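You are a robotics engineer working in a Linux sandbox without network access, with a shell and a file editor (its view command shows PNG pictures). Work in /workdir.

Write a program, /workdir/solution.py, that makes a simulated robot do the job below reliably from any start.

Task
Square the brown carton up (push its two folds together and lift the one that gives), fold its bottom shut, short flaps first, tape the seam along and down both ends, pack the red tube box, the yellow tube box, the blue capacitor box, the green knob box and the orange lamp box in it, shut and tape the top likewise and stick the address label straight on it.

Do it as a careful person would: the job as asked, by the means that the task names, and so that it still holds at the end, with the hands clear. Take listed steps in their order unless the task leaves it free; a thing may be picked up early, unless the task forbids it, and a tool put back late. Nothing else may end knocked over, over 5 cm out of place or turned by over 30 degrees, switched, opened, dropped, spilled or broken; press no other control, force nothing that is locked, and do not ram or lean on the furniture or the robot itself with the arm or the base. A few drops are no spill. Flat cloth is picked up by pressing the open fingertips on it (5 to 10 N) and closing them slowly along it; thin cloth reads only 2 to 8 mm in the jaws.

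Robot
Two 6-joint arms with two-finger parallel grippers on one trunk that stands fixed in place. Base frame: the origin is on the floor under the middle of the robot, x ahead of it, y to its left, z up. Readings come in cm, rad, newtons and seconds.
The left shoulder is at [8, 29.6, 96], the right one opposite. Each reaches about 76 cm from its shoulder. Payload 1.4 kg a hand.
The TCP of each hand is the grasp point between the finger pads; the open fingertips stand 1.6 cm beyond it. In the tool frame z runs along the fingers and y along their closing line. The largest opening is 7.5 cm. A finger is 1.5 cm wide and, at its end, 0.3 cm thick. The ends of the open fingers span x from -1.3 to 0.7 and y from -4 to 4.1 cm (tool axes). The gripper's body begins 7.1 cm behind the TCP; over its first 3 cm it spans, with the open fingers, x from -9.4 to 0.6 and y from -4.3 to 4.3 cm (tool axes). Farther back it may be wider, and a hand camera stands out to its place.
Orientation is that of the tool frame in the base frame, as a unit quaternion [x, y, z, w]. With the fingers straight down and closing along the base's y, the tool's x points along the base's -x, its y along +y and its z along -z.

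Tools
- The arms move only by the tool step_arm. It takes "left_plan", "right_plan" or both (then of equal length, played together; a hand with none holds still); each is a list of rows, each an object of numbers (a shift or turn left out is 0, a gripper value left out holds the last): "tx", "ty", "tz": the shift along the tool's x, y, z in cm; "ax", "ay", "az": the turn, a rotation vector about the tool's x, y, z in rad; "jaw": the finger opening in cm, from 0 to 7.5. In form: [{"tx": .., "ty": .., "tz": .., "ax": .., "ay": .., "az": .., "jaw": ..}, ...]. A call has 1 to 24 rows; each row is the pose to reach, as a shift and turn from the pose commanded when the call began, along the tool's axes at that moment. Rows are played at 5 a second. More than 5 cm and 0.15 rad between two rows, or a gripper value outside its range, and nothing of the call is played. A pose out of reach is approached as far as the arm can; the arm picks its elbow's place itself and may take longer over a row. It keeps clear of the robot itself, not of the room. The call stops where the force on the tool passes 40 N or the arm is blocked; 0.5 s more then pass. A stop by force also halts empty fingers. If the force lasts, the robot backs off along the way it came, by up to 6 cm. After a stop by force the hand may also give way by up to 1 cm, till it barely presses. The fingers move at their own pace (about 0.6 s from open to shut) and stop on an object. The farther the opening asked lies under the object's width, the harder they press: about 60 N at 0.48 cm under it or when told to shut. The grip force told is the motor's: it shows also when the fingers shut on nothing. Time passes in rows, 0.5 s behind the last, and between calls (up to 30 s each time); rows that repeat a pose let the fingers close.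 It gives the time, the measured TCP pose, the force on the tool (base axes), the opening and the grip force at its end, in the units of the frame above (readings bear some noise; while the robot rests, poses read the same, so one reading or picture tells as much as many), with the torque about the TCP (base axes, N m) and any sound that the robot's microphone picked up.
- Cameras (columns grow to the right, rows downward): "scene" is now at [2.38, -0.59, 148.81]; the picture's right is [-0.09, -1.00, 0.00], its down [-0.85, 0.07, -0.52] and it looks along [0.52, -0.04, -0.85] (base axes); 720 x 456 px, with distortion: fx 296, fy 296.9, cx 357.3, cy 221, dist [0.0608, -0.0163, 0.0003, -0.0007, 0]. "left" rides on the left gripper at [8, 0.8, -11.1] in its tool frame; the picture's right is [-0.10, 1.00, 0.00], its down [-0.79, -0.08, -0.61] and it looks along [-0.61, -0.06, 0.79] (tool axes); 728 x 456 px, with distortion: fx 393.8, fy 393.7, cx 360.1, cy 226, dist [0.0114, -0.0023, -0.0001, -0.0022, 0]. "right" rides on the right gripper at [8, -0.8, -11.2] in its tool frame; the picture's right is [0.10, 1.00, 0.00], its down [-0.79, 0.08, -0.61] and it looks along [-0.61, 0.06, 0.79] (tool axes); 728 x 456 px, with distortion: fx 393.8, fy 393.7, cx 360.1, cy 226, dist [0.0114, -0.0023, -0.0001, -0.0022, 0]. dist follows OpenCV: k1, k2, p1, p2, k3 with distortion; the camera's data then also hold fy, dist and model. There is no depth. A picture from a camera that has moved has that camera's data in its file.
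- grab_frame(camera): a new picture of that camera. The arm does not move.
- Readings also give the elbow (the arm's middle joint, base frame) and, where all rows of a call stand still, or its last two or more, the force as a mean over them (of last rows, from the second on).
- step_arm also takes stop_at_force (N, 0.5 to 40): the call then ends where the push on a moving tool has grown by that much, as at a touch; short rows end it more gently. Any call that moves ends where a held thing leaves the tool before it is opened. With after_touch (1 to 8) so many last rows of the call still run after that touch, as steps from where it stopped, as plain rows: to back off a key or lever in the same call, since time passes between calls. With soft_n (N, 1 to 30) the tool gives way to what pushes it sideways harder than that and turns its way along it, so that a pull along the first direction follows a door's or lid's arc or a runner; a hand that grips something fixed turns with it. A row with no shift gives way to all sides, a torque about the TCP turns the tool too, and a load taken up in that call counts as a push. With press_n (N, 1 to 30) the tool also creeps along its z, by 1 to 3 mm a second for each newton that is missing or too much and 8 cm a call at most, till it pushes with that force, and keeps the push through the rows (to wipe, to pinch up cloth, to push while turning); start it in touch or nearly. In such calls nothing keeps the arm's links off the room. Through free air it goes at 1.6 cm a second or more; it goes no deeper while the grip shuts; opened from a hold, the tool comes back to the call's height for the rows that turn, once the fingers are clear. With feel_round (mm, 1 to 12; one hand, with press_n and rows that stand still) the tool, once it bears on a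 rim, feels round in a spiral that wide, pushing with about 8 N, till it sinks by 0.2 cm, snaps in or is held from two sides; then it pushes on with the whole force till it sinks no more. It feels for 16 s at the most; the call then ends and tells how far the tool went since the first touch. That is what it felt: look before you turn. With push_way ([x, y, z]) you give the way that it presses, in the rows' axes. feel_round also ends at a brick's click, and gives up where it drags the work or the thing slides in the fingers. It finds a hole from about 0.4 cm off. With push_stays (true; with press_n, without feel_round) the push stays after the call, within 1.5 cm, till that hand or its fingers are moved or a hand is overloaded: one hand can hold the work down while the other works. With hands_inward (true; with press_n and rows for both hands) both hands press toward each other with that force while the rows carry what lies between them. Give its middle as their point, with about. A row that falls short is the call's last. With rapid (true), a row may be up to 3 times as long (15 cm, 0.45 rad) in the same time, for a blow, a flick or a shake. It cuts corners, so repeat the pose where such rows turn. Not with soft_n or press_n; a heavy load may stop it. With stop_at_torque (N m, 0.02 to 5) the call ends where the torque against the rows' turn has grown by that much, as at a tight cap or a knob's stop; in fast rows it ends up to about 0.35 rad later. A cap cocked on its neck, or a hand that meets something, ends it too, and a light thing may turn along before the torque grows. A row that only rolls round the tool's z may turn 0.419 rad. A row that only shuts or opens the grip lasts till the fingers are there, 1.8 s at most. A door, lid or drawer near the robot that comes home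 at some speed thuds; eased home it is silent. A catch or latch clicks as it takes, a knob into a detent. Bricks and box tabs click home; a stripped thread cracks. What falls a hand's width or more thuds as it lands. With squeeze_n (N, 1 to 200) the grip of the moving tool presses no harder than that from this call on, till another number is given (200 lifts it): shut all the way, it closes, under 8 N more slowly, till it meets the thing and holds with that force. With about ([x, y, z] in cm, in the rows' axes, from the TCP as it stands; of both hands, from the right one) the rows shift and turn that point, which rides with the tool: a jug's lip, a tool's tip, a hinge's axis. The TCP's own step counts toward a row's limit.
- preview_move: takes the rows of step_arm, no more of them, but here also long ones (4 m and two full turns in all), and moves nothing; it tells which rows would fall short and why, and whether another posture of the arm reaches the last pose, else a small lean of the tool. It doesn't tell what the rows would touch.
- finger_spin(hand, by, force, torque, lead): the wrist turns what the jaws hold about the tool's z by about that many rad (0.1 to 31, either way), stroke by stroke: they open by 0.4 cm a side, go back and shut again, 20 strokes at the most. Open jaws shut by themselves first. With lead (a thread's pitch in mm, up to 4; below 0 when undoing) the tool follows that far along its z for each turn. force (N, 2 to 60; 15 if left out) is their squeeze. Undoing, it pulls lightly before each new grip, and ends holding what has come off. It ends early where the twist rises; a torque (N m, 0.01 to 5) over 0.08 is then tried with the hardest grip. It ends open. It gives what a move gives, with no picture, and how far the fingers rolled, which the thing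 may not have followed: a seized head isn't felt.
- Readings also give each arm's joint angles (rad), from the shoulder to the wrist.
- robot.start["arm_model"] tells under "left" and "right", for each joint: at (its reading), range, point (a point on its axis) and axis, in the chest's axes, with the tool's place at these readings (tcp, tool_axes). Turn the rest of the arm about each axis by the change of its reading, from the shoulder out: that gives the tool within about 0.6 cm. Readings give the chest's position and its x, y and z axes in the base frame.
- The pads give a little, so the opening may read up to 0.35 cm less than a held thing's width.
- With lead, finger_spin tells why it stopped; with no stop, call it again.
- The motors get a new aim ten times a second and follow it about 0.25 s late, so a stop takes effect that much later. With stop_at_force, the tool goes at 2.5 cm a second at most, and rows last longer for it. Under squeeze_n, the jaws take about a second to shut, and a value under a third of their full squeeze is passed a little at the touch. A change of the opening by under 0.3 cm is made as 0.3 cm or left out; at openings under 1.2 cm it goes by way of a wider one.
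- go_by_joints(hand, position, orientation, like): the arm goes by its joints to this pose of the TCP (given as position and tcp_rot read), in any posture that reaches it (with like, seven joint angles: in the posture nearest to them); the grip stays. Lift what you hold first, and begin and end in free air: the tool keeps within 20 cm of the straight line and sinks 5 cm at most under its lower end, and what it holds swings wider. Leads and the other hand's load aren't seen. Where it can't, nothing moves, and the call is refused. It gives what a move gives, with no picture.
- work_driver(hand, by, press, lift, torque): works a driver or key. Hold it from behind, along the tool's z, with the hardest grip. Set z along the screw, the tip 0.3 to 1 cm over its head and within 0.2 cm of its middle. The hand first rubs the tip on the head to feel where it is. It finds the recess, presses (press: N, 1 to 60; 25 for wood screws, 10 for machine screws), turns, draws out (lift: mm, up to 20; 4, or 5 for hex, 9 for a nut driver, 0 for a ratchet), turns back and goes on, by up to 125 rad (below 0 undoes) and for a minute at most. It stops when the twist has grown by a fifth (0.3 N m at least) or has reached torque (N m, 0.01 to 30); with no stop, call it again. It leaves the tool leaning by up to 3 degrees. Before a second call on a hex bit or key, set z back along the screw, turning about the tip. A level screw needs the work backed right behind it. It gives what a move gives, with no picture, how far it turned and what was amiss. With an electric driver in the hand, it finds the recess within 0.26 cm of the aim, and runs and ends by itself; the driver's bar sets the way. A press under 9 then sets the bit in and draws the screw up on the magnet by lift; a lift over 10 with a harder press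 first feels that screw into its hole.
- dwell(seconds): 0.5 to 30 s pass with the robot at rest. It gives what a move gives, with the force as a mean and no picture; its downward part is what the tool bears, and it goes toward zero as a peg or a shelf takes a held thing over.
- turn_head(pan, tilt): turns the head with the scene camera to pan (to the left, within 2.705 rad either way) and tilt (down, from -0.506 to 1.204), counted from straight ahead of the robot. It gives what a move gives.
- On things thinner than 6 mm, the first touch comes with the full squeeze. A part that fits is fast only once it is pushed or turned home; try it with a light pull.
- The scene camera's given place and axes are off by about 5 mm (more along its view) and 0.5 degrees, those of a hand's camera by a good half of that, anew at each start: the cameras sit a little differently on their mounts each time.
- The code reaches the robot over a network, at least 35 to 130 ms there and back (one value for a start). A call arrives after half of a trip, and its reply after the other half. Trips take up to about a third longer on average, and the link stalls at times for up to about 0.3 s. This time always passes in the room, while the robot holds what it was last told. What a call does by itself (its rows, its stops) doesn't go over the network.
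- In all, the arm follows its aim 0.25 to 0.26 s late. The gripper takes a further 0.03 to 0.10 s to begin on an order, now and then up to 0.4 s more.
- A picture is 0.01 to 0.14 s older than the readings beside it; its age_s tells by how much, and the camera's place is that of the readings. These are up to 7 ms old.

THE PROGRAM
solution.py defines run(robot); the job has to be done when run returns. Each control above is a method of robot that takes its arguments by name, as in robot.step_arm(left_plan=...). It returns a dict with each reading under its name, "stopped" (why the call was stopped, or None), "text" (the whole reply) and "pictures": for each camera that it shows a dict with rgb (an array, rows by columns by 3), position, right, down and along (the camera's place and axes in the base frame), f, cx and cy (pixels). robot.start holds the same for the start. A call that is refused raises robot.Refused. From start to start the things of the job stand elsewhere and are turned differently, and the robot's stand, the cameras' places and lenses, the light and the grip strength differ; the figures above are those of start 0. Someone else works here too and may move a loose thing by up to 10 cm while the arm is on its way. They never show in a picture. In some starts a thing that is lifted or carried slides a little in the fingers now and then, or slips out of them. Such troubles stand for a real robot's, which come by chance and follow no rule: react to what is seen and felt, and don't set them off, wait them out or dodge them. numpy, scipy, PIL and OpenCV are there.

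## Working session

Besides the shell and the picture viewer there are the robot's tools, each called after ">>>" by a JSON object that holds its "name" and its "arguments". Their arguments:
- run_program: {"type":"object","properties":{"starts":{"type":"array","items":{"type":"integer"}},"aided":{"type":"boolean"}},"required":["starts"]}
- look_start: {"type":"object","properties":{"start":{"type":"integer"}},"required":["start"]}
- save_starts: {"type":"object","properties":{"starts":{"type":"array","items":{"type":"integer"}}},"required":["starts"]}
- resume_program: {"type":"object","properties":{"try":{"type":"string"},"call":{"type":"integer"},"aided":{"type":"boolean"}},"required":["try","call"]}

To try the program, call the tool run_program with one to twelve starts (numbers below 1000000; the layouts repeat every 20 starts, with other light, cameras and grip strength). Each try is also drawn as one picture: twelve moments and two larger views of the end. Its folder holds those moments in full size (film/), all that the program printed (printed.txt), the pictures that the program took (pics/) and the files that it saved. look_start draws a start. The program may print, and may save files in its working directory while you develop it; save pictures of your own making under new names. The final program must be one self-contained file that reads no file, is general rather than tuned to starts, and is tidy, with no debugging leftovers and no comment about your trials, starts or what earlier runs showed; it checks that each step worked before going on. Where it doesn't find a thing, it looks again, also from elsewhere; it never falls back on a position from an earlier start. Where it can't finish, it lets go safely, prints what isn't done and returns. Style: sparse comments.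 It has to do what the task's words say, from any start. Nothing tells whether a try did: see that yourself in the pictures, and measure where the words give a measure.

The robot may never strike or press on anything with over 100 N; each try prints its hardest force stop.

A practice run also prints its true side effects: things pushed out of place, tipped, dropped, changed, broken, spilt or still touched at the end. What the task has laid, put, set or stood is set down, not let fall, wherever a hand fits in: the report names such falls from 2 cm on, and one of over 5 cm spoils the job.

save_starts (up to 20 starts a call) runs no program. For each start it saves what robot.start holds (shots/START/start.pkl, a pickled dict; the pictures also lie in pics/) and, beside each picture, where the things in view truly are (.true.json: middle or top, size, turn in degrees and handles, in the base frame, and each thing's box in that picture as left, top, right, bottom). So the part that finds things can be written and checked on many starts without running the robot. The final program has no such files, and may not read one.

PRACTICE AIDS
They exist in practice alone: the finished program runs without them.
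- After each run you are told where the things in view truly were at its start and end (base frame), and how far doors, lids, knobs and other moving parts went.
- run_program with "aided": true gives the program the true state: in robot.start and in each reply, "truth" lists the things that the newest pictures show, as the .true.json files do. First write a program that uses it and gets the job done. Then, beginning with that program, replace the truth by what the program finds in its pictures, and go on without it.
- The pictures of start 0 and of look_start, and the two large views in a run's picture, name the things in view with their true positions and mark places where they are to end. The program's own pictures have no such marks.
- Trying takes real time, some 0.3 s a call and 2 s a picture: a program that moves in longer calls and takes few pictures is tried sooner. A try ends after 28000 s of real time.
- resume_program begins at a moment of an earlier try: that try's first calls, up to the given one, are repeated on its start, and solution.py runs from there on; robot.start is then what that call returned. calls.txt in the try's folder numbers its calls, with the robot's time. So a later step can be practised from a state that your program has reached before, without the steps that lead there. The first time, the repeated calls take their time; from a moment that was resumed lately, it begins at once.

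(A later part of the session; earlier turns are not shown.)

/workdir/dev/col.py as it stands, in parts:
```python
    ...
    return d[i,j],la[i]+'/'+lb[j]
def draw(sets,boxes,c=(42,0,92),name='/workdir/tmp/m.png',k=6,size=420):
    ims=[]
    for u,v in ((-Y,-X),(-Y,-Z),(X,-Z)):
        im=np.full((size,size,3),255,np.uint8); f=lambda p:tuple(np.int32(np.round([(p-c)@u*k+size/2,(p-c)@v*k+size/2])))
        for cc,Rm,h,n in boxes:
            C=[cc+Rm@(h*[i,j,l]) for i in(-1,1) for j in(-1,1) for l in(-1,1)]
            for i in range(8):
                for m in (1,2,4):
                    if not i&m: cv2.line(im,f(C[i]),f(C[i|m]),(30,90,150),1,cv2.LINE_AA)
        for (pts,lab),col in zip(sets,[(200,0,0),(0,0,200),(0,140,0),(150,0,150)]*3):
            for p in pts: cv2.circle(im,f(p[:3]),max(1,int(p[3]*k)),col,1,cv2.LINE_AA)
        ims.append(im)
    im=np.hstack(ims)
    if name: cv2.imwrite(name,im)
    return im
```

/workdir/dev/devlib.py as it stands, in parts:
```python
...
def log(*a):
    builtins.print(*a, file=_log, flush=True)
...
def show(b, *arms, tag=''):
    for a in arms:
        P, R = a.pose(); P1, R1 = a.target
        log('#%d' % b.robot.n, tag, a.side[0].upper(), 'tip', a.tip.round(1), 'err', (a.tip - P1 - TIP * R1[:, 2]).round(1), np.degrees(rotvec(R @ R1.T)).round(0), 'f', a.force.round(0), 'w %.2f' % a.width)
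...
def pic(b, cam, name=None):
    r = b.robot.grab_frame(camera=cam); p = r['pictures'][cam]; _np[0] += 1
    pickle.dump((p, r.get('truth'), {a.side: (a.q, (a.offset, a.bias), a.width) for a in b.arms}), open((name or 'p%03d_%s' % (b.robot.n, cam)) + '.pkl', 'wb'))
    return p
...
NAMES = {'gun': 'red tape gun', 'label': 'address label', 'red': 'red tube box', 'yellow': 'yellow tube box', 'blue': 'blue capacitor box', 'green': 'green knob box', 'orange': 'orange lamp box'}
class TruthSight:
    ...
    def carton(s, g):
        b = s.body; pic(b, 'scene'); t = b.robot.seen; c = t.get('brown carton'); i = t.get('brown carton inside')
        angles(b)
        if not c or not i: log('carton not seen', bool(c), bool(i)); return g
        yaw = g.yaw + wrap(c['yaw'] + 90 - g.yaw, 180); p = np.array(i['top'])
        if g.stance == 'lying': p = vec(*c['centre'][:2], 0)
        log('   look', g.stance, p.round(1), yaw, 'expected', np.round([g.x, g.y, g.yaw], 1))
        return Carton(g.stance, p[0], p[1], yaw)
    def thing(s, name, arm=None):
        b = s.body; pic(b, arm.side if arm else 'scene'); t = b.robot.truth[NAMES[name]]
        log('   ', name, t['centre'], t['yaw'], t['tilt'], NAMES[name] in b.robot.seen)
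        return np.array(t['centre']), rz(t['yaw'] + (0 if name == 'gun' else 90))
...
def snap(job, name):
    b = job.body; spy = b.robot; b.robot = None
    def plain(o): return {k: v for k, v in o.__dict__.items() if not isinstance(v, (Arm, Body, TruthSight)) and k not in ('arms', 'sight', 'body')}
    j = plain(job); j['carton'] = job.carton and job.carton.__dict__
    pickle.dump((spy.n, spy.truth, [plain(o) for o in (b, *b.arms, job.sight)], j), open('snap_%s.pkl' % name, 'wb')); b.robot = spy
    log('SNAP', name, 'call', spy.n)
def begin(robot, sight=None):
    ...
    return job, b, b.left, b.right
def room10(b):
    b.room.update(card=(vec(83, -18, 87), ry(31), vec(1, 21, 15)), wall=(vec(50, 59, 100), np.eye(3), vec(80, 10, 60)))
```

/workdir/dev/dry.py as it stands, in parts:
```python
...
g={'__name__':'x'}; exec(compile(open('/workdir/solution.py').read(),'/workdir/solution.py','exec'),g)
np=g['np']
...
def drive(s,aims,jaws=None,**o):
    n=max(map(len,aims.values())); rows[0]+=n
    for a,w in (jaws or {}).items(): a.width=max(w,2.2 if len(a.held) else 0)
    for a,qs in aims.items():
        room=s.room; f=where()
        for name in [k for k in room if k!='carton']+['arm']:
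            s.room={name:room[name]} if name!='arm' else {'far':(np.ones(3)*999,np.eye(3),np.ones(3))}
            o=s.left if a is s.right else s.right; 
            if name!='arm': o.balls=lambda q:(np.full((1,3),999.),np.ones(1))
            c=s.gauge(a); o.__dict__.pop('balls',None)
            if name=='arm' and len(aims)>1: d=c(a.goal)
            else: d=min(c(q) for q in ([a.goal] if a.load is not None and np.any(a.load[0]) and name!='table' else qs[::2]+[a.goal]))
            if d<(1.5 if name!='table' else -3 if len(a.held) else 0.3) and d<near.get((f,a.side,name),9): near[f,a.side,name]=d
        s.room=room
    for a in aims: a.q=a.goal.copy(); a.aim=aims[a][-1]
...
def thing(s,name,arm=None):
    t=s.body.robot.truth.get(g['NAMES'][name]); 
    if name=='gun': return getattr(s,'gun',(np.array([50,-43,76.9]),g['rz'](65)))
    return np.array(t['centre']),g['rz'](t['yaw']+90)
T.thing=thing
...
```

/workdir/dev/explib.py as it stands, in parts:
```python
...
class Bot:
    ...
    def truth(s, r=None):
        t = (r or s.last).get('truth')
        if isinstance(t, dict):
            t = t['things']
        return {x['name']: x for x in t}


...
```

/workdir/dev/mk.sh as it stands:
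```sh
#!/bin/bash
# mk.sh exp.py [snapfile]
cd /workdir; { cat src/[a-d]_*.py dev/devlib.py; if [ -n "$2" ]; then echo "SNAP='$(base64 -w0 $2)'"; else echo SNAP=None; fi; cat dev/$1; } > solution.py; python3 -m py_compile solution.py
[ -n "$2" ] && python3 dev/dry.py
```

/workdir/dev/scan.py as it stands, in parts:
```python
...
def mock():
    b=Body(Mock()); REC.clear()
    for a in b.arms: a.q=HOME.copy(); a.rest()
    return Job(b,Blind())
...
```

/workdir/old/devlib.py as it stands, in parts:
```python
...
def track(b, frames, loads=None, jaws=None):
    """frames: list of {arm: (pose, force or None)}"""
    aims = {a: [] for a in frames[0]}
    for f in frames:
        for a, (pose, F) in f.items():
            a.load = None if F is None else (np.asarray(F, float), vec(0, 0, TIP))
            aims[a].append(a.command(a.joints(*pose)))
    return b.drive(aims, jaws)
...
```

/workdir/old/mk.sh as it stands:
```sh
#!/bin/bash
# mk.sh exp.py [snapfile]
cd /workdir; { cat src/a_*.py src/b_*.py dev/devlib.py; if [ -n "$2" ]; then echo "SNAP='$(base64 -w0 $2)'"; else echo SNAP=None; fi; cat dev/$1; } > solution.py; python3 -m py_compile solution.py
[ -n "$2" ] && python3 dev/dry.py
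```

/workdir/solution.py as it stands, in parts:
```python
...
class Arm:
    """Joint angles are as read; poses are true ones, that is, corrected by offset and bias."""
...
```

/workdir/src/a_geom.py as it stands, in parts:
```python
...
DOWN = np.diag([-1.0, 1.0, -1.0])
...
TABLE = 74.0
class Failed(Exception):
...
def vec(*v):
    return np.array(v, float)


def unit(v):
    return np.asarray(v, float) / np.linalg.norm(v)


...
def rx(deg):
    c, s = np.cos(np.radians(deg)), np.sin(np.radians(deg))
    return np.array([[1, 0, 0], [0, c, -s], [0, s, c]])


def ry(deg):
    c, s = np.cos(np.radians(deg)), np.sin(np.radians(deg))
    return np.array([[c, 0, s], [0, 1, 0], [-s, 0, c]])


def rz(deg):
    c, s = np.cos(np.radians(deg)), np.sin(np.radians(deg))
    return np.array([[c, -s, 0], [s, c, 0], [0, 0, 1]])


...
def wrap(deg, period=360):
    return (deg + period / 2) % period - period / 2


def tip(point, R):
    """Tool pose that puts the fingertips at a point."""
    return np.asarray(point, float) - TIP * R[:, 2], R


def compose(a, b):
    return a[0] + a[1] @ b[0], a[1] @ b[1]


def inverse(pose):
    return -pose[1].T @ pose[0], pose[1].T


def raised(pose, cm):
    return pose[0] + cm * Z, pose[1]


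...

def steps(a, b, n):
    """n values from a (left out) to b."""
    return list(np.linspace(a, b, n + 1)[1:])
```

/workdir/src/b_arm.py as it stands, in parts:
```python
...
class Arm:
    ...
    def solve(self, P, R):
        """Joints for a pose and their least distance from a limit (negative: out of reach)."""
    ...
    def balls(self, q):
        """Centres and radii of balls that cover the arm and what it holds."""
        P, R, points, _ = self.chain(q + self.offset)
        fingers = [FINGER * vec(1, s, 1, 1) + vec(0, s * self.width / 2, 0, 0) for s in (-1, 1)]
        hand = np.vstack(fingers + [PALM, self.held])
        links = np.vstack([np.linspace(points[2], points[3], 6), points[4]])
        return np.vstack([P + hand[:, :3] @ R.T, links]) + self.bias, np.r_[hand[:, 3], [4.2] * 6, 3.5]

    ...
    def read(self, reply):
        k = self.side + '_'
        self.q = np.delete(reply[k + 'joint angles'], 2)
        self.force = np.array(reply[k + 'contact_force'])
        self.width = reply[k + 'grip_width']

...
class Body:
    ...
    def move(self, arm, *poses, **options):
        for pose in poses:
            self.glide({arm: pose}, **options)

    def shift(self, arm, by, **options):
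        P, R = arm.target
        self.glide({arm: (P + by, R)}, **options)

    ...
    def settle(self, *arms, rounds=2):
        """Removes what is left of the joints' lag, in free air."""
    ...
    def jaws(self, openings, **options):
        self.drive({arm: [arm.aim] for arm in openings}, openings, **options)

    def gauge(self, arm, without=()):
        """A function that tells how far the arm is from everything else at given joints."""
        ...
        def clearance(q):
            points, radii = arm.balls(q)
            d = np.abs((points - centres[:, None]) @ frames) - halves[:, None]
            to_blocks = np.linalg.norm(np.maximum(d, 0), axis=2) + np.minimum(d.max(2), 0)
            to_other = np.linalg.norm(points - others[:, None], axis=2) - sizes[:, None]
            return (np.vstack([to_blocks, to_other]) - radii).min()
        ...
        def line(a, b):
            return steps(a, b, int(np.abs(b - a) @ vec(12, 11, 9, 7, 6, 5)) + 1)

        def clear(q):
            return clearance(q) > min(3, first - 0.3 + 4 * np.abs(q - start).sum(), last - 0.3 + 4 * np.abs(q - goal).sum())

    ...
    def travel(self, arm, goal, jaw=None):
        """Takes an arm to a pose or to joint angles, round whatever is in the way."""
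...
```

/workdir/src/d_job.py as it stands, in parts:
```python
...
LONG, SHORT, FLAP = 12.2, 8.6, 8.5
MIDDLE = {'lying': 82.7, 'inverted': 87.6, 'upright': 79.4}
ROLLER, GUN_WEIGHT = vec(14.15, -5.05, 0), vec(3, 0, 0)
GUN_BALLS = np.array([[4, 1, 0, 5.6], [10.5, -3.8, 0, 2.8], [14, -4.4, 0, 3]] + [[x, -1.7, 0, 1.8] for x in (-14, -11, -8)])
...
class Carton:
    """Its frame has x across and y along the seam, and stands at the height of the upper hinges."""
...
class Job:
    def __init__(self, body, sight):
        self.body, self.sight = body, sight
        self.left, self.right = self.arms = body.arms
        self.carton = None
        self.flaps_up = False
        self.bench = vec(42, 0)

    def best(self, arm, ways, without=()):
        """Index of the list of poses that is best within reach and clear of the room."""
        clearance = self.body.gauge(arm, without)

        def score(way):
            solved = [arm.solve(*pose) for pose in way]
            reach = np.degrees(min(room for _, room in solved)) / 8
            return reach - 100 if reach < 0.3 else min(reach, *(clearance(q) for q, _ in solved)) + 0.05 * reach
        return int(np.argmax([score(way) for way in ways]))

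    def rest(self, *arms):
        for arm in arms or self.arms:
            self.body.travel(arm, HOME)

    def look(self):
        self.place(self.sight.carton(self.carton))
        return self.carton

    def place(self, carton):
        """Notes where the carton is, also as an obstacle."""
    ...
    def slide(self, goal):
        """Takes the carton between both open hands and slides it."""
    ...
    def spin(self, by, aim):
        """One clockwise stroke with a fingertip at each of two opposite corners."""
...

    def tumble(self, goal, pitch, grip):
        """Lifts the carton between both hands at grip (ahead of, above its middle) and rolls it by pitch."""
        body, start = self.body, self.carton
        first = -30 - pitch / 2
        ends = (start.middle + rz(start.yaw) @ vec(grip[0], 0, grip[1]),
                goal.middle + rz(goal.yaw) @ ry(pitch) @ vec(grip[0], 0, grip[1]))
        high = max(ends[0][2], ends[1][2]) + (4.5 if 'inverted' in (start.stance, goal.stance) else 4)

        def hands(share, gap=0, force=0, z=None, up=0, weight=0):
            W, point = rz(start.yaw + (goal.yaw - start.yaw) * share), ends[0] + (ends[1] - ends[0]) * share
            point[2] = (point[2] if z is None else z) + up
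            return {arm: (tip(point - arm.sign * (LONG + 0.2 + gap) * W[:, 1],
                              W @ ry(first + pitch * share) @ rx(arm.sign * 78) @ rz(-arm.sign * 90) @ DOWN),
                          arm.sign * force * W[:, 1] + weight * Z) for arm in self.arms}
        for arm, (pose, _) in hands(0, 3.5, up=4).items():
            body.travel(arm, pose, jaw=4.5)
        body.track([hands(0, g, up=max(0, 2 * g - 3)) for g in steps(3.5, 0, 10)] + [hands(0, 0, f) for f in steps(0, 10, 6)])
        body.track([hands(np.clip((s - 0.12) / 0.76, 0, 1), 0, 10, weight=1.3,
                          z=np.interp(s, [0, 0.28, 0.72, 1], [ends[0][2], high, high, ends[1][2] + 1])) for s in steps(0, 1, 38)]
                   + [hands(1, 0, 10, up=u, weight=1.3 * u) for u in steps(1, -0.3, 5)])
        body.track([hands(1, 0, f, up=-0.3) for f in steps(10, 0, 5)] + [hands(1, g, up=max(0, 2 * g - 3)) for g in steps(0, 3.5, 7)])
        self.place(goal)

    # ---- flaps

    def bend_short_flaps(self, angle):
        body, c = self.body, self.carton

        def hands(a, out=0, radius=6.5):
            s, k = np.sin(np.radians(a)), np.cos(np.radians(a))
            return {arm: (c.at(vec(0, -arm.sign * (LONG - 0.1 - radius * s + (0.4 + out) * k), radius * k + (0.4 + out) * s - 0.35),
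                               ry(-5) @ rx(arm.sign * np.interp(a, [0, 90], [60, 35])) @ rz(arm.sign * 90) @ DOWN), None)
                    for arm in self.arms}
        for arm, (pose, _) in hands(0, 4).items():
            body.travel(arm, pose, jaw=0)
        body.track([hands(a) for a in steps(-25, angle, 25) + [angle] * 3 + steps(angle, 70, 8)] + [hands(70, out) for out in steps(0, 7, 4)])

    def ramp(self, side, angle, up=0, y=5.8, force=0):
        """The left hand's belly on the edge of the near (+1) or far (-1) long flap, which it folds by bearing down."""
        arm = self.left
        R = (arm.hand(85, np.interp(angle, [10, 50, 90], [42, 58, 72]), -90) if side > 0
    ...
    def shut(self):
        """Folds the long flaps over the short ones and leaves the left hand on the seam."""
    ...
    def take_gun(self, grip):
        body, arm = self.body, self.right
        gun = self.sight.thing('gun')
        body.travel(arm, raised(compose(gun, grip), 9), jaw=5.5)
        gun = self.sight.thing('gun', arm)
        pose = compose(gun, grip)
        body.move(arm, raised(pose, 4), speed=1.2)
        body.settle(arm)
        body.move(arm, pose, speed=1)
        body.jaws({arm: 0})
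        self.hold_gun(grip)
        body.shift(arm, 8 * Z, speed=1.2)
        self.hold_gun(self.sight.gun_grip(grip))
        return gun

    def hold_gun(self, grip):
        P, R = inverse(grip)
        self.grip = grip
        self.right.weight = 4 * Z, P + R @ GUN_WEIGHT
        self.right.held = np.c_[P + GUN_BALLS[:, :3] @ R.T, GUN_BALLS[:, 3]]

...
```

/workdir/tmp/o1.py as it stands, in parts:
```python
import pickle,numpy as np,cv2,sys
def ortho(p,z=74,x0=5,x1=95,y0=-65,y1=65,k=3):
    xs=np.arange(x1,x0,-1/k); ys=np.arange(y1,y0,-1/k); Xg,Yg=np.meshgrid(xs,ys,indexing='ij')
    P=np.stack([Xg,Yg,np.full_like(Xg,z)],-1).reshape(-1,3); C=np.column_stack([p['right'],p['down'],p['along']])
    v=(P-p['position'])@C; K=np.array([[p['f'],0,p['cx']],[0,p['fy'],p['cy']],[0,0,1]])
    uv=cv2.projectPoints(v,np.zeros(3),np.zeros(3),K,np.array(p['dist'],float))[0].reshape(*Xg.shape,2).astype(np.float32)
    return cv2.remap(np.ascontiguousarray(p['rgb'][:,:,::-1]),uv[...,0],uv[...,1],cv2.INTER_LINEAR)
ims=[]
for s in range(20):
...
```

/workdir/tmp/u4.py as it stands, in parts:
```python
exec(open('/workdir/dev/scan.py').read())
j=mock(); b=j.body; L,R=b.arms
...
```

```bash
cd /workdir; python3 - <<'EOF'
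s=open('src/d_job.py').read()
old=s[s.index("    def tumble(self"):s.index("    # ---- flaps")]
new='''    def tumble(self, goal, pitch, grip):
        """Lifts the carton between both hands at grip (ahead of, above its middle) and rolls it by pitch."""
        body, start = self.body, self.carton
        ends = (start.middle + rz(start.yaw) @ vec(grip[0], 0, grip[1]),
                goal.middle + rz(goal.yaw) @ ry(pitch) @ vec(grip[0], 0, grip[1]))
        high = max(ends[0][2], ends[1][2]) + (4.5 if 'inverted' in (start.stance, goal.stance) else 3)

        def hands(share, gap=0, force=0, z=None, weight=0):
            W, point = rz(start.yaw + (goal.yaw - start.yaw) * share), ends[0] + (ends[1] - ends[0]) * share
            point[2] = (point[2] if z is None else z) + max(0, 2 * gap - 3)
            return {arm: (tip(point - arm.sign * (LONG + 0.2 + gap) * W[:, 1],
                              W @ ry(middle + pitch * (share - 0.5)) @ rx(arm.sign * (78 - 2 * gap)) @ rz(-arm.sign * 90) @ DOWN),
                          arm.sign * force * W[:, 1] + weight * Z) for arm in self.arms}

        def carried(s):
            return hands(np.clip((s - 0.12) / 0.76, 0, 1), 0, 10, weight=1.3,
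                         z=np.interp(s, [0, 0.28, 0.72, 1], [ends[0][2], high, high, ends[1][2] + 1]))
        reach = {}
        for middle in range(-42, -13, 4):
            reach[middle] = sum(min(arm.solve(*pose)[1] - 0.15, 0) for s in np.linspace(0, 1, 9) for arm, (pose, _) in carried(s).items())
        middle = max(reach, key=lambda m: reach[m] - 1e-4 * abs(m + 30))
        for arm, (pose, _) in hands(0, 3.5).items():
            body.travel(arm, pose, jaw=4.5)
        body.track([hands(0, g) for g in steps(3.5, 0, 10)] + [hands(0, 0, f) for f in steps(0, 10, 6)])
        floor = ends[1][2] - 0.3
        body.track([carried(s) for s in steps(0, 1, 38)] + [hands(1, 0, 10, floor + u, u) for u in steps(1.3, 0, 5)])
        body.track([hands(1, 0, f, floor) for f in steps(10, 0, 5)] + [hands(1, g) for g in steps(0, 3.5, 7)])
        self.place(goal)

    def stand_upright(self):
        x = self.bench[0]
        self.tumble(Carton('lying', x, 0, 0), -90, (0, -1.3))
        self.rest()
        self.look()
        self.tumble(Carton('upright', x - 1, 0, 0), -90, (2.2, 2.5))
        self.flaps_up = True
        self.rest()
        self.look()

    # ---- boxes

    def find(self, name, arm=None):
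        pose = self.sight.thing(name, arm)
        self.body.room[name] = *pose, BOXES[name] / 2
        return pose

    def pick(self, arm, name, tilts):
        """Takes a box by its sides with the fingers leaning along it; gives the lean and the grip."""
        body, size = self.body, BOXES[name]
        box, opening = self.find(name), min(size[1] + 2.2, 7.5)
        body.jaws({arm: opening})
        options = [(tilt, flip, along) for tilt in tilts for along in (0, -size[0] / 5, size[0] / 5) for flip in (0, 180)]

        def grip(tilt, flip, along):
            return rz(flip) @ vec(along, 0, size[2] / 2 - 0.3), rz(flip) @ ry(-tilt) @ DOWN
        for _ in range(4):
            choice = options[self.best(arm, [[raised(compose(box, grip(*o)), z) for z in (0, 4, 9)] for o in options], [name, 'table'])]
            body.travel(arm, raised(compose(box, grip(*choice)), 9))
            before, box = box, self.find(name, arm)
            if np.linalg.norm(box[0] - before[0]) < 2:
                break
        box = box[0], box[1] @ rz(0 if box[1][:, 0] @ before[1][:, 0] > 0 else 180)
        pose = compose(box, grip(*choice))
        body.move(arm, raised(pose, 3), speed=1.5)
        body.settle(arm)
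        body.move(arm, pose, speed=0.8)
        body.jaws({arm: 0}, squeeze_n=15)
        del body.room[name]
        held = grip(choice[0], 0, choice[2])
        P, R = inverse(held)
        arm.held = np.array([[*(P + R[:, 0] * x), 3] for x in np.linspace(-1, 1, 3) * (size[0] / 2 - 1.5)])
        body.shift(arm, 7 * Z, speed=1.2)
        return choice[0], held

    def release(self, arm, by):
        self.body.jaws({arm: min(arm.width + by, 7.5)})
        arm.held = arm.held[:0]

    def pack(self, name, x, level):
        body, arm = self.body, self.right if name == 'orange' else self.left
        tilt, grip = self.pick(arm, name, (25, 15))
        c = self.carton
        R = rz(c.yaw + arm.sign * 90) @ grip[1]
        P = vec(c.x, c.y, FLOOR + level + BOXES[name][2] / 2 + grip[0][2]) + rz(c.yaw) @ vec(x, arm.sign * (1 + 0.165 * tilt), 0)
        above, inside = (vec(P[0], P[1], 100), ry(-20) @ R), (vec(P[0], P[1], 90), R)
        body.travel(arm, above)
        body.move(arm, inside, speed=1.2)
        body.settle(arm)
        body.move(arm, (P + 2 * Z, R), speed=1.2)
        body.move(arm, (P, R), speed=0.5)
        self.release(arm, 1)
        body.move(arm, inside, above, speed=1.5)

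'''
s=s.replace(old,new)
s=s.replace("ROLLER, GUN_WEIGHT","FLOOR = TABLE + 0.8\nBOXES = {'red': vec(10, 4, 4), 'yellow': vec(10, 4, 4), 'blue': vec(7, 4.5, 3), 'green': vec(7, 5, 3.2), 'orange': vec(6.5, 3.5, 3)}\nROLLER, GUN_WEIGHT",1)
s=s.replace("            return reach - 100 if reach < 0.3 else min(reach, *(clearance(q) for q, _ in solved)) + 0.05 * reach\n        return int(np.argmax([score(way) for way in ways]))",
"            return reach - 100 if reach < 0.3 else min(1.2, reach, *(clearance(q) for q, _ in solved))\n        return int(np.argmax([score(way) - 0.01 * k for k, way in enumerate(ways)]))")
s=s.replace('"""Index of the list of poses that is best within reach and clear of the room."""','"""Index of the first list of poses that is well within reach and clear of the room, or else of the best."""')
s=s.replace("        body.jaws({arm: 0})\n        self.hold_gun(grip)","        body.jaws({arm: 0}, squeeze_n=200)\n        self.hold_gun(grip)")
open('src/d_job.py','w').write(s)
s=open('dev/devlib.py').read()
s=s.replace("        if g.stance == 'lying': p = vec(*c['centre'][:2], 0)\n","        if g.stance == 'lying':\n            w = [t[k]['centre'] for k in ('brown carton left wall', 'brown carton right wall') if k in t]; a = t.get('brown carton left wall', t.get('brown carton back wall'))\n            yaw = g.yaw + wrap(np.degrees(np.arctan2(a['axis'][1], a['axis'][0])) - g.yaw, 180); p = np.array(c['centre'])\n")
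s=s.replace("if not c or not i:","if not c or not (i or g.stance == 'lying'):").replace("p = np.array(i['top'])","p = np.array(i['top']) if i else None")
open('dev/devlib.py','w').write(s)
EOF
cat > dev/e38.py <<'EOF'
def run(robot):
    job, b, L, R = begin(robot); room10(b); job.bench = vec(41, 0)
    b.room['feeder'] = vec(72, 21, 77.5), np.eye(3), vec(8, 5, 4)
    for n in BOXES: job.find(n)
    job.stand_upright(); snap(job, 'upright')
    for name, x, level in (('red', -2.4, 0), ('yellow', 3, 0), ('blue', -2.5, 4), ('green', 3.2, 4), ('orange', 0.5, 0)):
        if name == 'orange': job.rest(L)
        job.pack(name, x, level); show(b, L, R); pic(b, 'right' if name == 'orange' else 'left'); log(name, b.robot.truth[NAMES[name]])
    job.rest(); job.look(); snap(job, 'packed')
EOF
bash dev/mk.sh e38.py runs/050_start10/snap_taped.pkl
```

```text
IK right tumble:530 body.travel(arm, pose, jaw=4.5) -2 q4 [ 44. -17.  91.]
IK right tumble:531 body.track([hands(0, g) for g in steps(3.5, 0, 10) -0 q4 [ 44. -17.  90.]
IK left tumble:531 body.track([hands(0, g) for g in steps(3.5, 0, 10) -0 q4 [43. 17. 89.]
IK left tumble:533 body.track([carried(s) for s in steps(0, 1, 38)] + 5 q5 [37. 14. 85.]
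IK left tumble:534 body.track([hands(1, 0, f, floor) for f in steps(1 5 q5 [37. 14. 81.]
IK left tumble:530 body.travel(arm, pose, jaw=4.5) -2 q4 [43. 17. 90.]
NEAR 0.5 red left tumble:531 body.track([hands(0, g) for g in steps(3.5, 0, 10)
NEAR -0.8 red left tumble:533 body.track([carried(s) for s in steps(0, 1, 38)] +
NEAR -1.7 red left tumble:534 body.track([hands(1, 0, f, floor) for f in steps(1
NEAR -0.2 table left tumble:533 body.track([carried(s) for s in steps(0, 1, 38)] +
NEAR -0.1 table right tumble:533 body.track([carried(s) for s in steps(0, 1, 38)] +
NEAR 1.1 orange right tumble:533 body.track([carried(s) for s in steps(0, 1, 38)] +
NEAR -0.1 table left tumble:534 body.track([hands(1, 0, f, floor) for f in steps(1
NEAR -0.1 table right tumble:534 body.track([hands(1, 0, f, floor) for f in steps(1
NEAR 0.9 orange right tumble:534 body.track([hands(1, 0, f, floor) for f in steps(1
NEAR 0.4 red left pick:571 body.move(arm, raised(pose, 3), speed=1.5)
NEAR -0.2 red left pick:573 body.move(arm, pose, speed=0.8)
NEAR -2.3 red left pick:574 body.jaws({arm: 0}, squeeze_n=15)
NEAR 0.5 yellow left pick:571 body.move(arm, raised(pose, 3), speed=1.5)
NEAR -0.0 green left pick:571 body.move(arm, raised(pose, 3), speed=1.5)
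NEAR -0.1 yellow left pick:573 body.move(arm, pose, speed=0.8)
NEAR -1.6 green left pick:573 body.move(arm, pose, speed=0.8)
NEAR -2.5 yellow left pick:574 body.jaws({arm: 0}, squeeze_n=15)
NEAR -1.8 green left pick:574 body.jaws({arm: 0}, squeeze_n=15)
NEAR -0.8 green left pick:579 body.shift(arm, 7 * Z, speed=1.2)
NEAR -0.1 blue left pick:573 body.move(arm, pose, speed=0.8)
NEAR -0.1 table left pick:574 body.jaws({arm: 0}, squeeze_n=15)
NEAR -1.8 blue left pick:574 body.jaws({arm: 0}, squeeze_n=15)
NEAR 0.0 feeder left pick:571 body.move(arm, raised(pose, 3), speed=1.5)
NEAR -1.1 feeder left pick:573 body.move(arm, pose, speed=0.8)
NEAR -1.0 feeder left pick:574 body.jaws({arm: 0}, squeeze_n=15)
NEAR -3.7 feeder left pick:579 body.shift(arm, 7 * Z, speed=1.2)
NEAR 0.7 orange right pick:571 body.move(arm, raised(pose, 3), speed=1.5)
NEAR 0.1 orange right pick:573 body.move(arm, pose, speed=0.8)
NEAR -2.0 orange right pick:574 body.jaws({arm: 0}, squeeze_n=15)
rows 1064 1 s
```

```bash
cd /workdir; cat > tmp/u5.py <<'EOF'
exec(open('/workdir/dev/scan.py').read())
import cv2
PTS=[]
def drive(s,aims,jaws=None,**o):
    for a,w in (jaws or {}).items(): a.width=w
    for a,qs in aims.items():
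        for q in qs: P,r=a.balls(q); PTS.append(np.c_[P,r])
        a.q=a.goal.copy(); a.aim=qs[-1]
Body.drive=drive; Arm.command=lambda s,q:(setattr(s,'goal',q),q)[1]
def zone(f):
    PTS.clear(); j=mock(); f(j); P=np.vstack(PTS); k=4
    im=np.full((70*k,110*k,3),255,np.uint8)
    for h,col in ((79,(200,200,255)),(78,(120,120,255)),(77,(0,0,200))):
        for x,y,z,r in P:
            d=max(z-h,0)
            if d<r: cv2.circle(im,(int((55-y)*k),int((85-x)*k)),int(k*np.sqrt(r*r-d*d)),col,-1)
    for x in range(20,85,10):
        cv2.line(im,(0,(85-x)*k),(110*k,(85-x)*k),(180,180,180),1); cv2.putText(im,str(x),(2,(85-x)*k),0,.4,(0,0,0))
    for y in range(-50,55,10):
        cv2.line(im,((55-y)*k,0),((55-y)*k,70*k),(180,180,180),1); cv2.putText(im,str(y),((55-y)*k,12),0,.4,(0,0,0))
    return im
def T(a,b,p,g):
    def f(j): j.place(Carton(a,41,0,0)); j.tumble(Carton(b,41,0,0),p,g)
    return f
def S(st):
    def f(j):
        j.place(Carton(st,40,-3,19))
        for k in range(3): j.spin(90,(41,0))
    return f
def SL(st):
    def f(j): j.place(Carton(st,41,0,0)); j.slide(Carton(st,39,-3,19))
    return f
def SH(j):
    j.place(Carton('upright',39,-3,19)); j.shut()
ims=[zone(f) for f in (T('lying','inverted',90,(0,1.5)),T('inverted','lying',-90,(0,-1.3)),T('lying','upright',-90,(2.2,2.5)),S('inverted'),S('upright'),SL('upright'),SL('inverted'),SL('lying'),SH)]
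cv2.imwrite('/workdir/tmp/m.png',np.vstack([np.hstack(ims[i:i+3]) for i in (0,3,6)]))
EOF
python3 tmp/u5.py; cp tmp/m.png tmp/m1.png; python3 tmp/o1.py
```

```text
(no output)
```

View /workdir/tmp/m1.png

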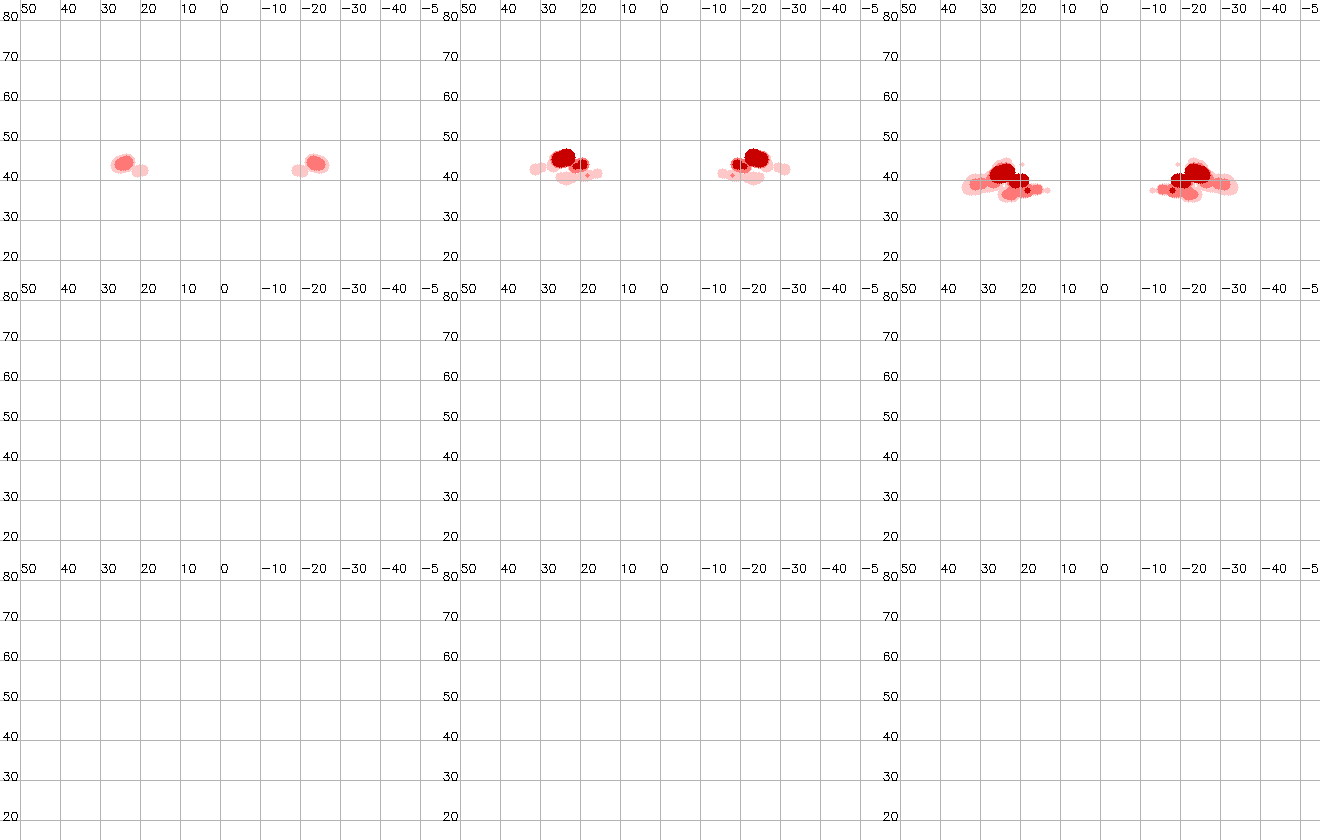

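View /workdir/tmp/m.png

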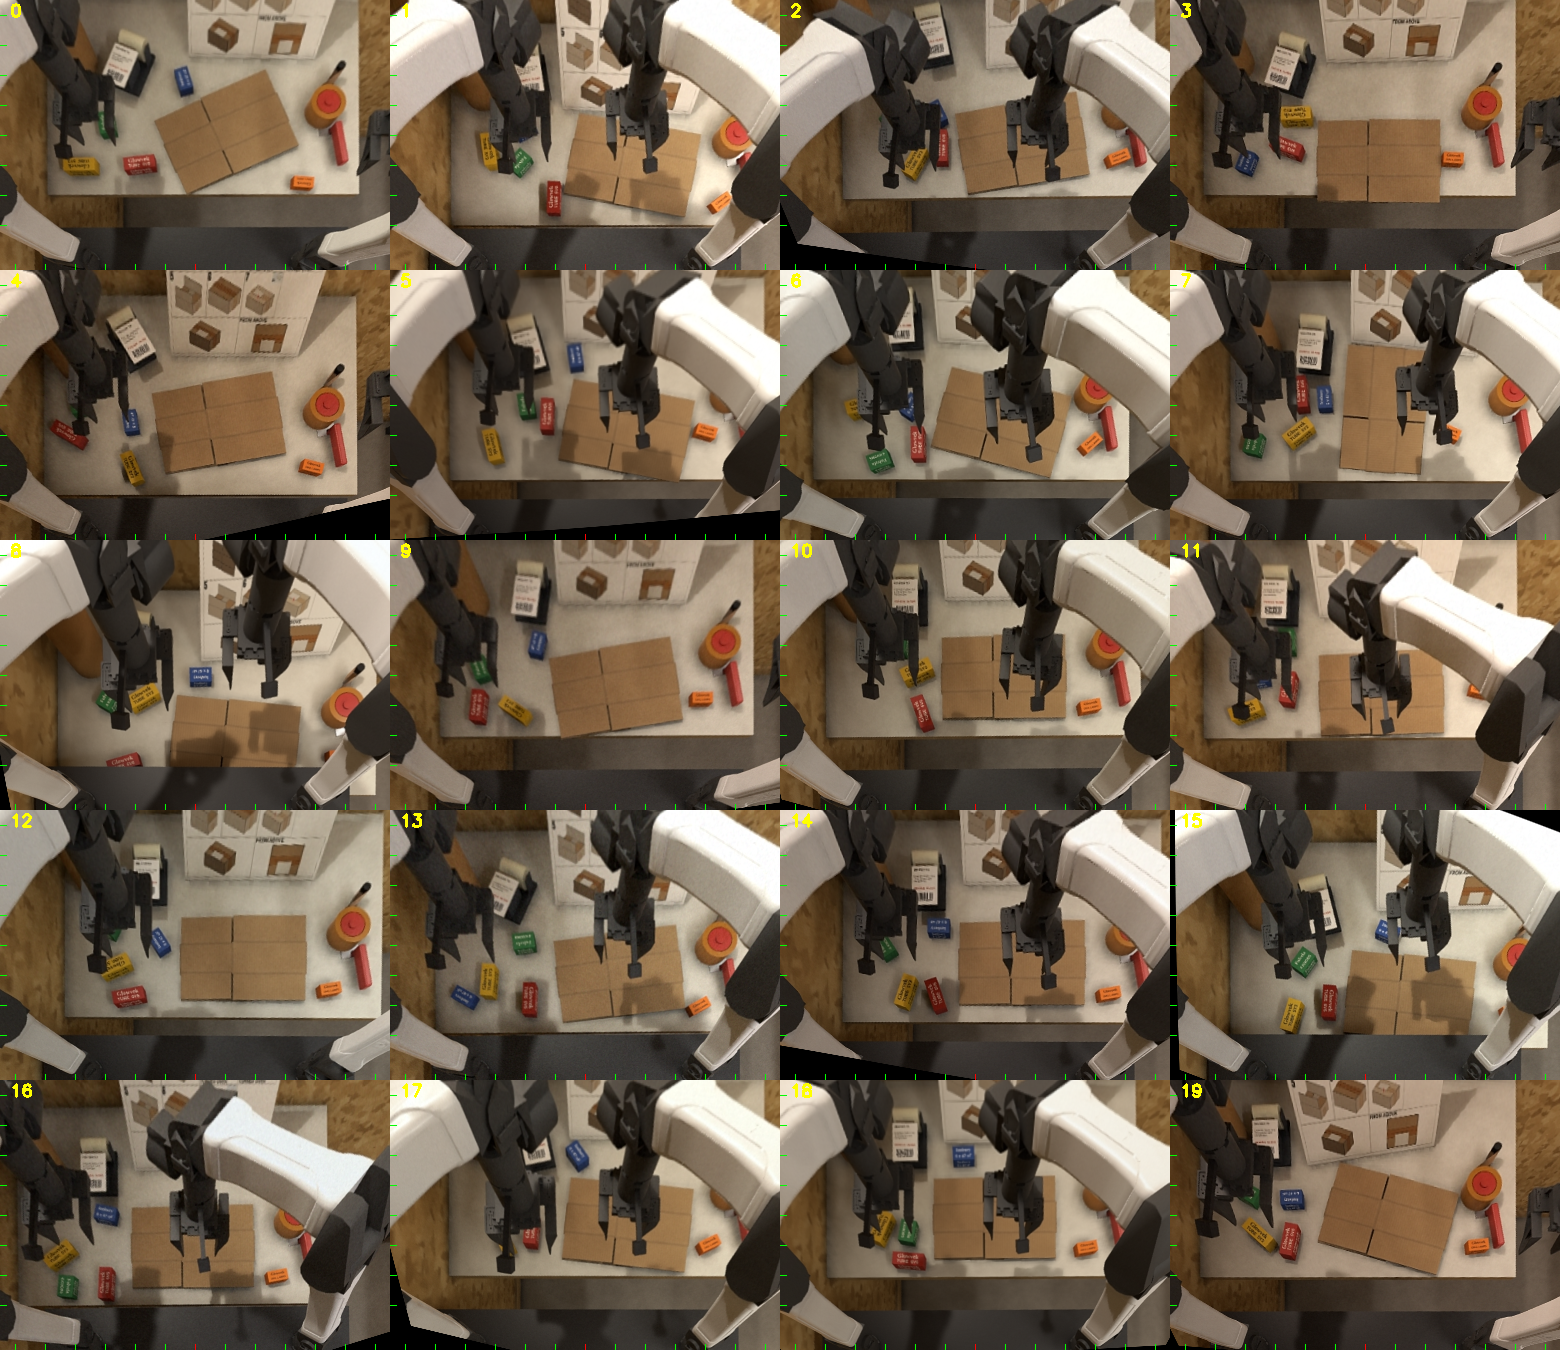

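```bash
cd /workdir; python3 - <<'EOF'
s=open('src/a_geom.py').read()
s=s.replace('''def steps(a, b, n):''','''def block(x, y, yaw, half_x, half_y, height=0):
    """An upright block on the table: centre, axes and half sizes."""
    return vec(x, y, TABLE + height / 2), rz(yaw), vec(half_x, half_y, height / 2)


def apart(a, b):
    """Gap between two blocks, seen from above."""
    (P, R, h), (Q, S, k) = a, b
    ways = np.vstack([unit(v * vec(1, 1, 0)) for v in (R[:, 0], R[:, 1], S[:, 0], S[:, 1])])
    return (np.abs(ways @ (P - Q)) - np.abs(ways @ R) @ h - np.abs(ways @ S) @ k).max()


def steps(a, b, n):''')
open('src/a_geom.py','w').write(s)
s=open('src/d_job.py').read()
old=s[s.index("    def best(self"):s.index("    def rest(self")]
new='''    def rate(self, arm, way, without=()):
        """How well a list of poses is within reach and clear of the room: 1.2 at best, bad below 0."""
        solved = [arm.solve(*pose) for pose in way]
        reach = np.degrees(min(room for _, room in solved)) / 8
        return reach - 100 if reach < 0.3 else min(1.2, reach, *map(self.body.gauge(arm, without), [q for q, _ in solved]))

    def best(self, arm, ways, without=()):
        return int(np.argmax([self.rate(arm, way, without) - 0.01 * k for k, way in enumerate(ways)]))

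'''
s=s.replace(old,new)
s=s.replace('''    def pack(self, name''','''    def free_spot(self, arm, name, grip, zones):
        """A place for a box outside the zones, with room for the fingers beside it and beside its neighbours."""
        half, room = BOXES[name] / 2, self.body.room
        near, left, right = self.table
        others = zones + [(P, R, h + vec(1, 3, 0) * (k in BOXES)) for k, (P, R, h) in room.items() if k not in ('table', 'platform')]
        spots = []
        for x in np.arange(max(near, 22) + 3, 64, 2):
            for y in np.arange(right + 3, -10, 2) if arm is self.right else np.arange(left - 3, 10, -2):
                for yaw in (0, 90, 45, 135):
                    P, R, _ = spot = block(x, y, yaw, *half[:2], 2 * half[2])
                    if x - np.abs(R[0]) @ half > near and right < y - np.abs(R[1]) @ half and y + np.abs(R[1]) @ half < left:
                        gap = min(apart(spot, other) for other in others)
                        if gap > 0:
                            spots.append((min(gap, 1.5) + 0.02 * abs(y) - 0.03 * abs(x - 40), P, R))
        poses = [(P, R @ rz(flip)) for _, P, R in sorted(spots, key=lambda s: -s[0]) for flip in (0, 180)]
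        for least in (0.9, 0.4):
            for pose in poses:
                if self.rate(arm, [raised(compose(pose, grip), z) for z in (0, 9)], ['table']) > least:
                    return pose
        raise Failed(f'no place to put the {name} box aside')

    def make_room(self, zones):
        """Puts aside the boxes that stand in the zones."""
        body = self.body
        for name in sorted(self.unpacked, key=lambda n: -abs(body.room[n][0][1])):
            if min(apart(body.room[name], zone) for zone in zones) < 0:
                arm = self.right if name == 'orange' else self.left
                _, grip = self.pick(arm, name, (25, 15, 0))
                pose = self.free_spot(arm, name, grip, zones)
                body.travel(arm, raised(compose(pose, grip), 7))
                body.move(arm, raised(compose(pose, grip), 2), speed=1.2)
                body.settle(arm)
                body.move(arm, compose(pose, grip), speed=0.5)
                self.release(arm, 2)
                body.shift(arm, 8 * Z)
                body.room[name] = *pose, BOXES[name] / 2

    def work_zones(self):
        x = self.bench[0]
        return [block(x, 0, 0, 17.5, 17.5), block(x, 0, 0, 8, 32)]

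    def pack(self, name''')
s=s.replace("        self.bench = vec(42, 0)\n","        self.bench = vec(42, 0)\n        self.unpacked = list(BOXES)\n")
open('src/d_job.py','w').write(s)
s=open('dev/devlib.py').read()
s=s.replace("def room10(b):\n","def room10(b):\n    b.room.update(feeder=block(72, 21, 0, 8, 5, 8), roll=block(80, 40, 0, 7, 7, 26))\n")
open('dev/devlib.py','w').write(s)
s=open('dev/dry.py').read()
s=s.replace("        for name in [k for k in room if k!='carton']+['arm']:","        for name in [k for k in room if k!='carton' and not (k in g['BOXES'] and f[:4]=='pick')]+['arm']:")
s=s.replace("    return np.array(t['centre']),g['rz'](t['yaw']+90)","    if name in s.body.room: return s.body.room[name][:2]\n    return np.array(t['centre']),g['rz'](t['yaw']+90)")
open('dev/dry.py','w').write(s)
EOF
cat > dev/e38.py <<'EOF'
def run(robot):
    job, b, L, R = begin(robot); room10(b); job.bench = vec(41, 0); job.table = 30, 49.3, -54.5; job.unpacked = list(BOXES)
    b.room['gun'] = block(50, -43, 65, 15.5, 6.3, 5.8)
    for n in BOXES: job.find(n)
    job.make_room(job.work_zones()); job.rest(); log(b.room['red']); job.look()
    job.stand_upright(); snap(job, 'upright')
    for name, x, level in (('red', -2.4, 0), ('yellow', 3, 0), ('blue', -2.5, 4), ('green', 3.2, 4), ('orange', 0.5, 0)):
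        if name == 'orange': job.rest(L)
        job.pack(name, x, level); show(b, L, R); pic(b, 'right' if name == 'orange' else 'left'); log(name, b.robot.truth[NAMES[name]])
    job.rest(); job.look(); snap(job, 'packed')
EOF
bash dev/mk.sh e38.py runs/050_start10/snap_taped.pkl; tail -3 tmp/log.txt
```

```text
IK right tumble:542 body.travel(arm, pose, jaw=4.5) -2 q4 [ 44. -17.  91.]
IK right tumble:543 body.track([hands(0, g) for g in steps(3.5, 0, 10) -0 q4 [ 44. -17.  90.]
IK left tumble:543 body.track([hands(0, g) for g in steps(3.5, 0, 10) -0 q4 [43. 17. 89.]
IK left tumble:545 body.track([carried(s) for s in steps(0, 1, 38)] + 5 q5 [37. 14. 85.]
IK left tumble:546 body.track([hands(1, 0, f, floor) for f in steps(1 5 q5 [37. 14. 81.]
IK left tumble:542 body.travel(arm, pose, jaw=4.5) -2 q4 [43. 17. 90.]
NEAR 0.9 wall left pick:570 body.jaws({arm: opening})
NEAR 1.5 red left make_room:628 body.move(arm, raised(compose(pose, grip), 2), spe
NEAR 1.4 red left make_room:630 body.move(arm, compose(pose, grip), speed=0.5)
NEAR 1.4 red left release:595 self.body.jaws({arm: min(arm.width + by, 7.5)})
NEAR -0.2 table left tumble:545 body.track([carried(s) for s in steps(0, 1, 38)] +
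NEAR -0.1 table right tumble:545 body.track([carried(s) for s in steps(0, 1, 38)] +
NEAR 1.1 orange right tumble:545 body.track([carried(s) for s in steps(0, 1, 38)] +
NEAR -0.1 table left tumble:546 body.track([hands(1, 0, f, floor) for f in steps(1
NEAR -0.1 table right tumble:546 body.track([hands(1, 0, f, floor) for f in steps(1
NEAR 0.9 orange right tumble:546 body.track([hands(1, 0, f, floor) for f in steps(1
NEAR 0.6 wall left pick:577 body.travel(arm, raised(compose(box, grip(*choice)
NEAR 0.6 wall left pick:583 body.move(arm, raised(pose, 3), speed=1.5)
NEAR 0.7 wall left pick:585 body.move(arm, pose, speed=0.8)
NEAR 1.2 wall left pick:591 body.shift(arm, 7 * Z, speed=1.2)
NEAR -0.1 table left pick:586 body.jaws({arm: 0}, squeeze_n=15)
NEAR 0.0 feeder left pick:583 body.move(arm, raised(pose, 3), speed=1.5)
NEAR -1.6 feeder left pick:585 body.move(arm, pose, speed=0.8)
NEAR -1.0 feeder left pick:586 body.jaws({arm: 0}, squeeze_n=15)
NEAR -3.7 feeder left pick:591 body.shift(arm, 7 * Z, speed=1.2)
NEAR 1.2 feeder left pack:646 body.travel(arm, above)
rows 1262 2 s
blue {'name': 'blue capacitor box', 'centre': [56.7, 34.2, 75.5], 'size': [4.5, 7.0, 3.0], 'yaw': 75.0, 'tilt': 0, 'foot_top_z': [74.0, 77.0]}
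green {'name': 'green knob box', 'centre': [62.1, 24.1, 75.6], 'size': [5.0, 7.0, 3.2], 'yaw': -75.0, 'tilt': 0, 'foot_top_z': [74.0, 77.2]}
orange {'name': 'orange lamp box', 'centre': [38.5, -36.7, 75.5], 'size': [3.5, 6.5, 3.0], 'yaw': -170.0, 'tilt': 0, 'foot_top_z': [74.0, 77.0]}
```

```bash
cd /workdir; sed -i 's/body.travel(arm, pose, jaw=4.5)/body.travel(arm, pose, jaw=4)/; s/-90, (2.2, 2.5))/-90, (2.6, 2.5))/' src/d_job.py; sed -i "s/ ('green', 3.2, 4),//" dev/e38.py; bash dev/mk.sh e38.py runs/050_start10/snap_taped.pkl | tail -3
```

```text
NEAR 1.2 wall left pick:591 body.shift(arm, 7 * Z, speed=1.2)
NEAR -0.1 table left pick:586 body.jaws({arm: 0}, squeeze_n=15)
rows 1150 2 s
```

>>> {"name": "resume_program", "arguments": {"try": "050_start10", "call": 280, "aided": true}}

```text
start 10: the program ran to its end; ended at 872 s after 162 calls; force stops 0; side effects: none; picture: runs/051_start10/film.png
truly, at the start (base frame, cm): brown carton middle [49.0, -0.7, 74.2], turned -90.0 degrees; red tube box middle [36.5, 17.1, 76.0], turned -71.0 degrees; brown carton inside top [44.5, -0.7, 82.8], turned -90.0 degrees; yellow tube box middle [49.8, 18.7, 76.0], turned -156.0 degrees; blue capacitor box middle [56.7, 34.2, 75.5], turned 75.0 degrees; green knob box middle [59.4, 24.4, 75.6], turned -100.0 degrees; orange lamp box middle [38.5, -36.7, 75.5], turned -170.0 degrees; address label middle [68.5, 20.8, 81.5], turned -90.0 degrees; brown carton back bottom flap middle [39.6, -17.7, 75.2], turned to 0.0 degrees (shut 90.0, open 0.0); brown carton front bottom flap middle [39.6, -0.7, 74.2], turned to 0.0 degrees (shut 90.0, open 0.0); brown carton left bottom flap middle [40.0, 2.8, 74.9], turned to 0.0 degrees (shut 90.0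, open 0.0); brown carton back wall middle [49.0, -17.7, 75.2], turned to 178.0 degrees (shut 90.0, open 0.0); brown carton left wall middle [49.0, 2.8, 74.9], turned to 2.0 degrees (shut 90.0, open 0.0); brown carton back top flap middle [58.4, -17.7, 75.2], turned to 0.0 degrees (shut 90.0, open 0.0); brown carton left top flap middle [58.0, 2.8, 74.9], turned to 0.0 degrees (shut 90.0, open 0.0); brown carton front top flap middle [58.4, -0.7, 74.2], turned to 0.0 degrees (shut 90.0, open 0.0)
truly, at the end (base frame, cm): brown carton middle [31.2, -0.2, 79.2], turned 91.0 degrees; red tube box middle [37.8, -4.8, 76.7], turned -179.0 degrees; yellow tube box middle [42.9, -4.8, 76.7], turned -180.0 degrees; blue capacitor box middle [37.6, -4.3, 80.2], turned -1.0 degrees; green knob box middle [62.4, 23.9, 75.6], turned -74.0 degrees; orange lamp box middle [40.9, 4.8, 76.2], turned 0.0 degrees; address label middle [68.5, 20.8, 81.5], turned -90.0 degrees; red tape gun middle [49.0, -43.1, 76.9], turned 58.0 degrees; brown carton left top flap middle [40.1, -12.0, 88.2], turned to 0.0 degrees (shut 90.0, open 0.0); brown carton right top flap middle [39.6, 12.4, 88.2], turned to -0.0 degrees (shut 90.0, open 0.0); brown carton left wall middle [40.1, -12.0, 79.2], turned to 88.0 degrees (shut 90.0, open 0.0); brown carton right wall middle [39.7, 12.4, 79.2], turned to 88.0 degrees (shut 90.0, open 0.0); brown carton front top flap middle [31.2, -0.2, 88.6], turned to 0.2 degrees (shut 90.0, open 0.0); brown carton left bottom flap middle [39.9, -7.7, 74.6], turned to 89.9 degrees (shut 90.0, open 0.0); brown carton right bottom flap middle [39.9, 8.1, 74.6], turned to 89.9 degrees (shut 90.0, open 0.0)
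truly, parts that move: brown carton back bottom flap turns from 90 (shut) to 0 (open) degrees: 0 at the start, 0 to 90.3 on the way, 90.2 at the end; brown carton front bottom flap turns from 90 (shut) to 0 (open) degrees: 0 at the start, 0 to 90.3 on the way, 90.2 at the end; brown carton left bottom flap turns from 90 (shut) to 0 (open) degrees: 0 at the start, 0 to 90 on the way, 89.9 at the end; brown carton back wall turns from 90 (shut) to 0 (open) degrees: 178 at the start, 92 to 178 on the way, 92 at the end; brown carton left wall turns from 90 (shut) to 0 (open) degrees: 2 at the start, 2 to 88 on the way, 88 at the end; brown carton back top flap turns from 90 (shut) to 0 (open) degrees: 0 at the start, 0 to 1 on the way, 1 at the end; brown carton left top flap turns from 90 (shut) to 0 (open) degrees: 0 at the start, 0 to 0 on the way, 0 at the end; brown carton front top flap turns from 90 (shut) to 0 (open) degrees: 0 at the start, 0 to 0.2 on the way, 0.2 at the end
```

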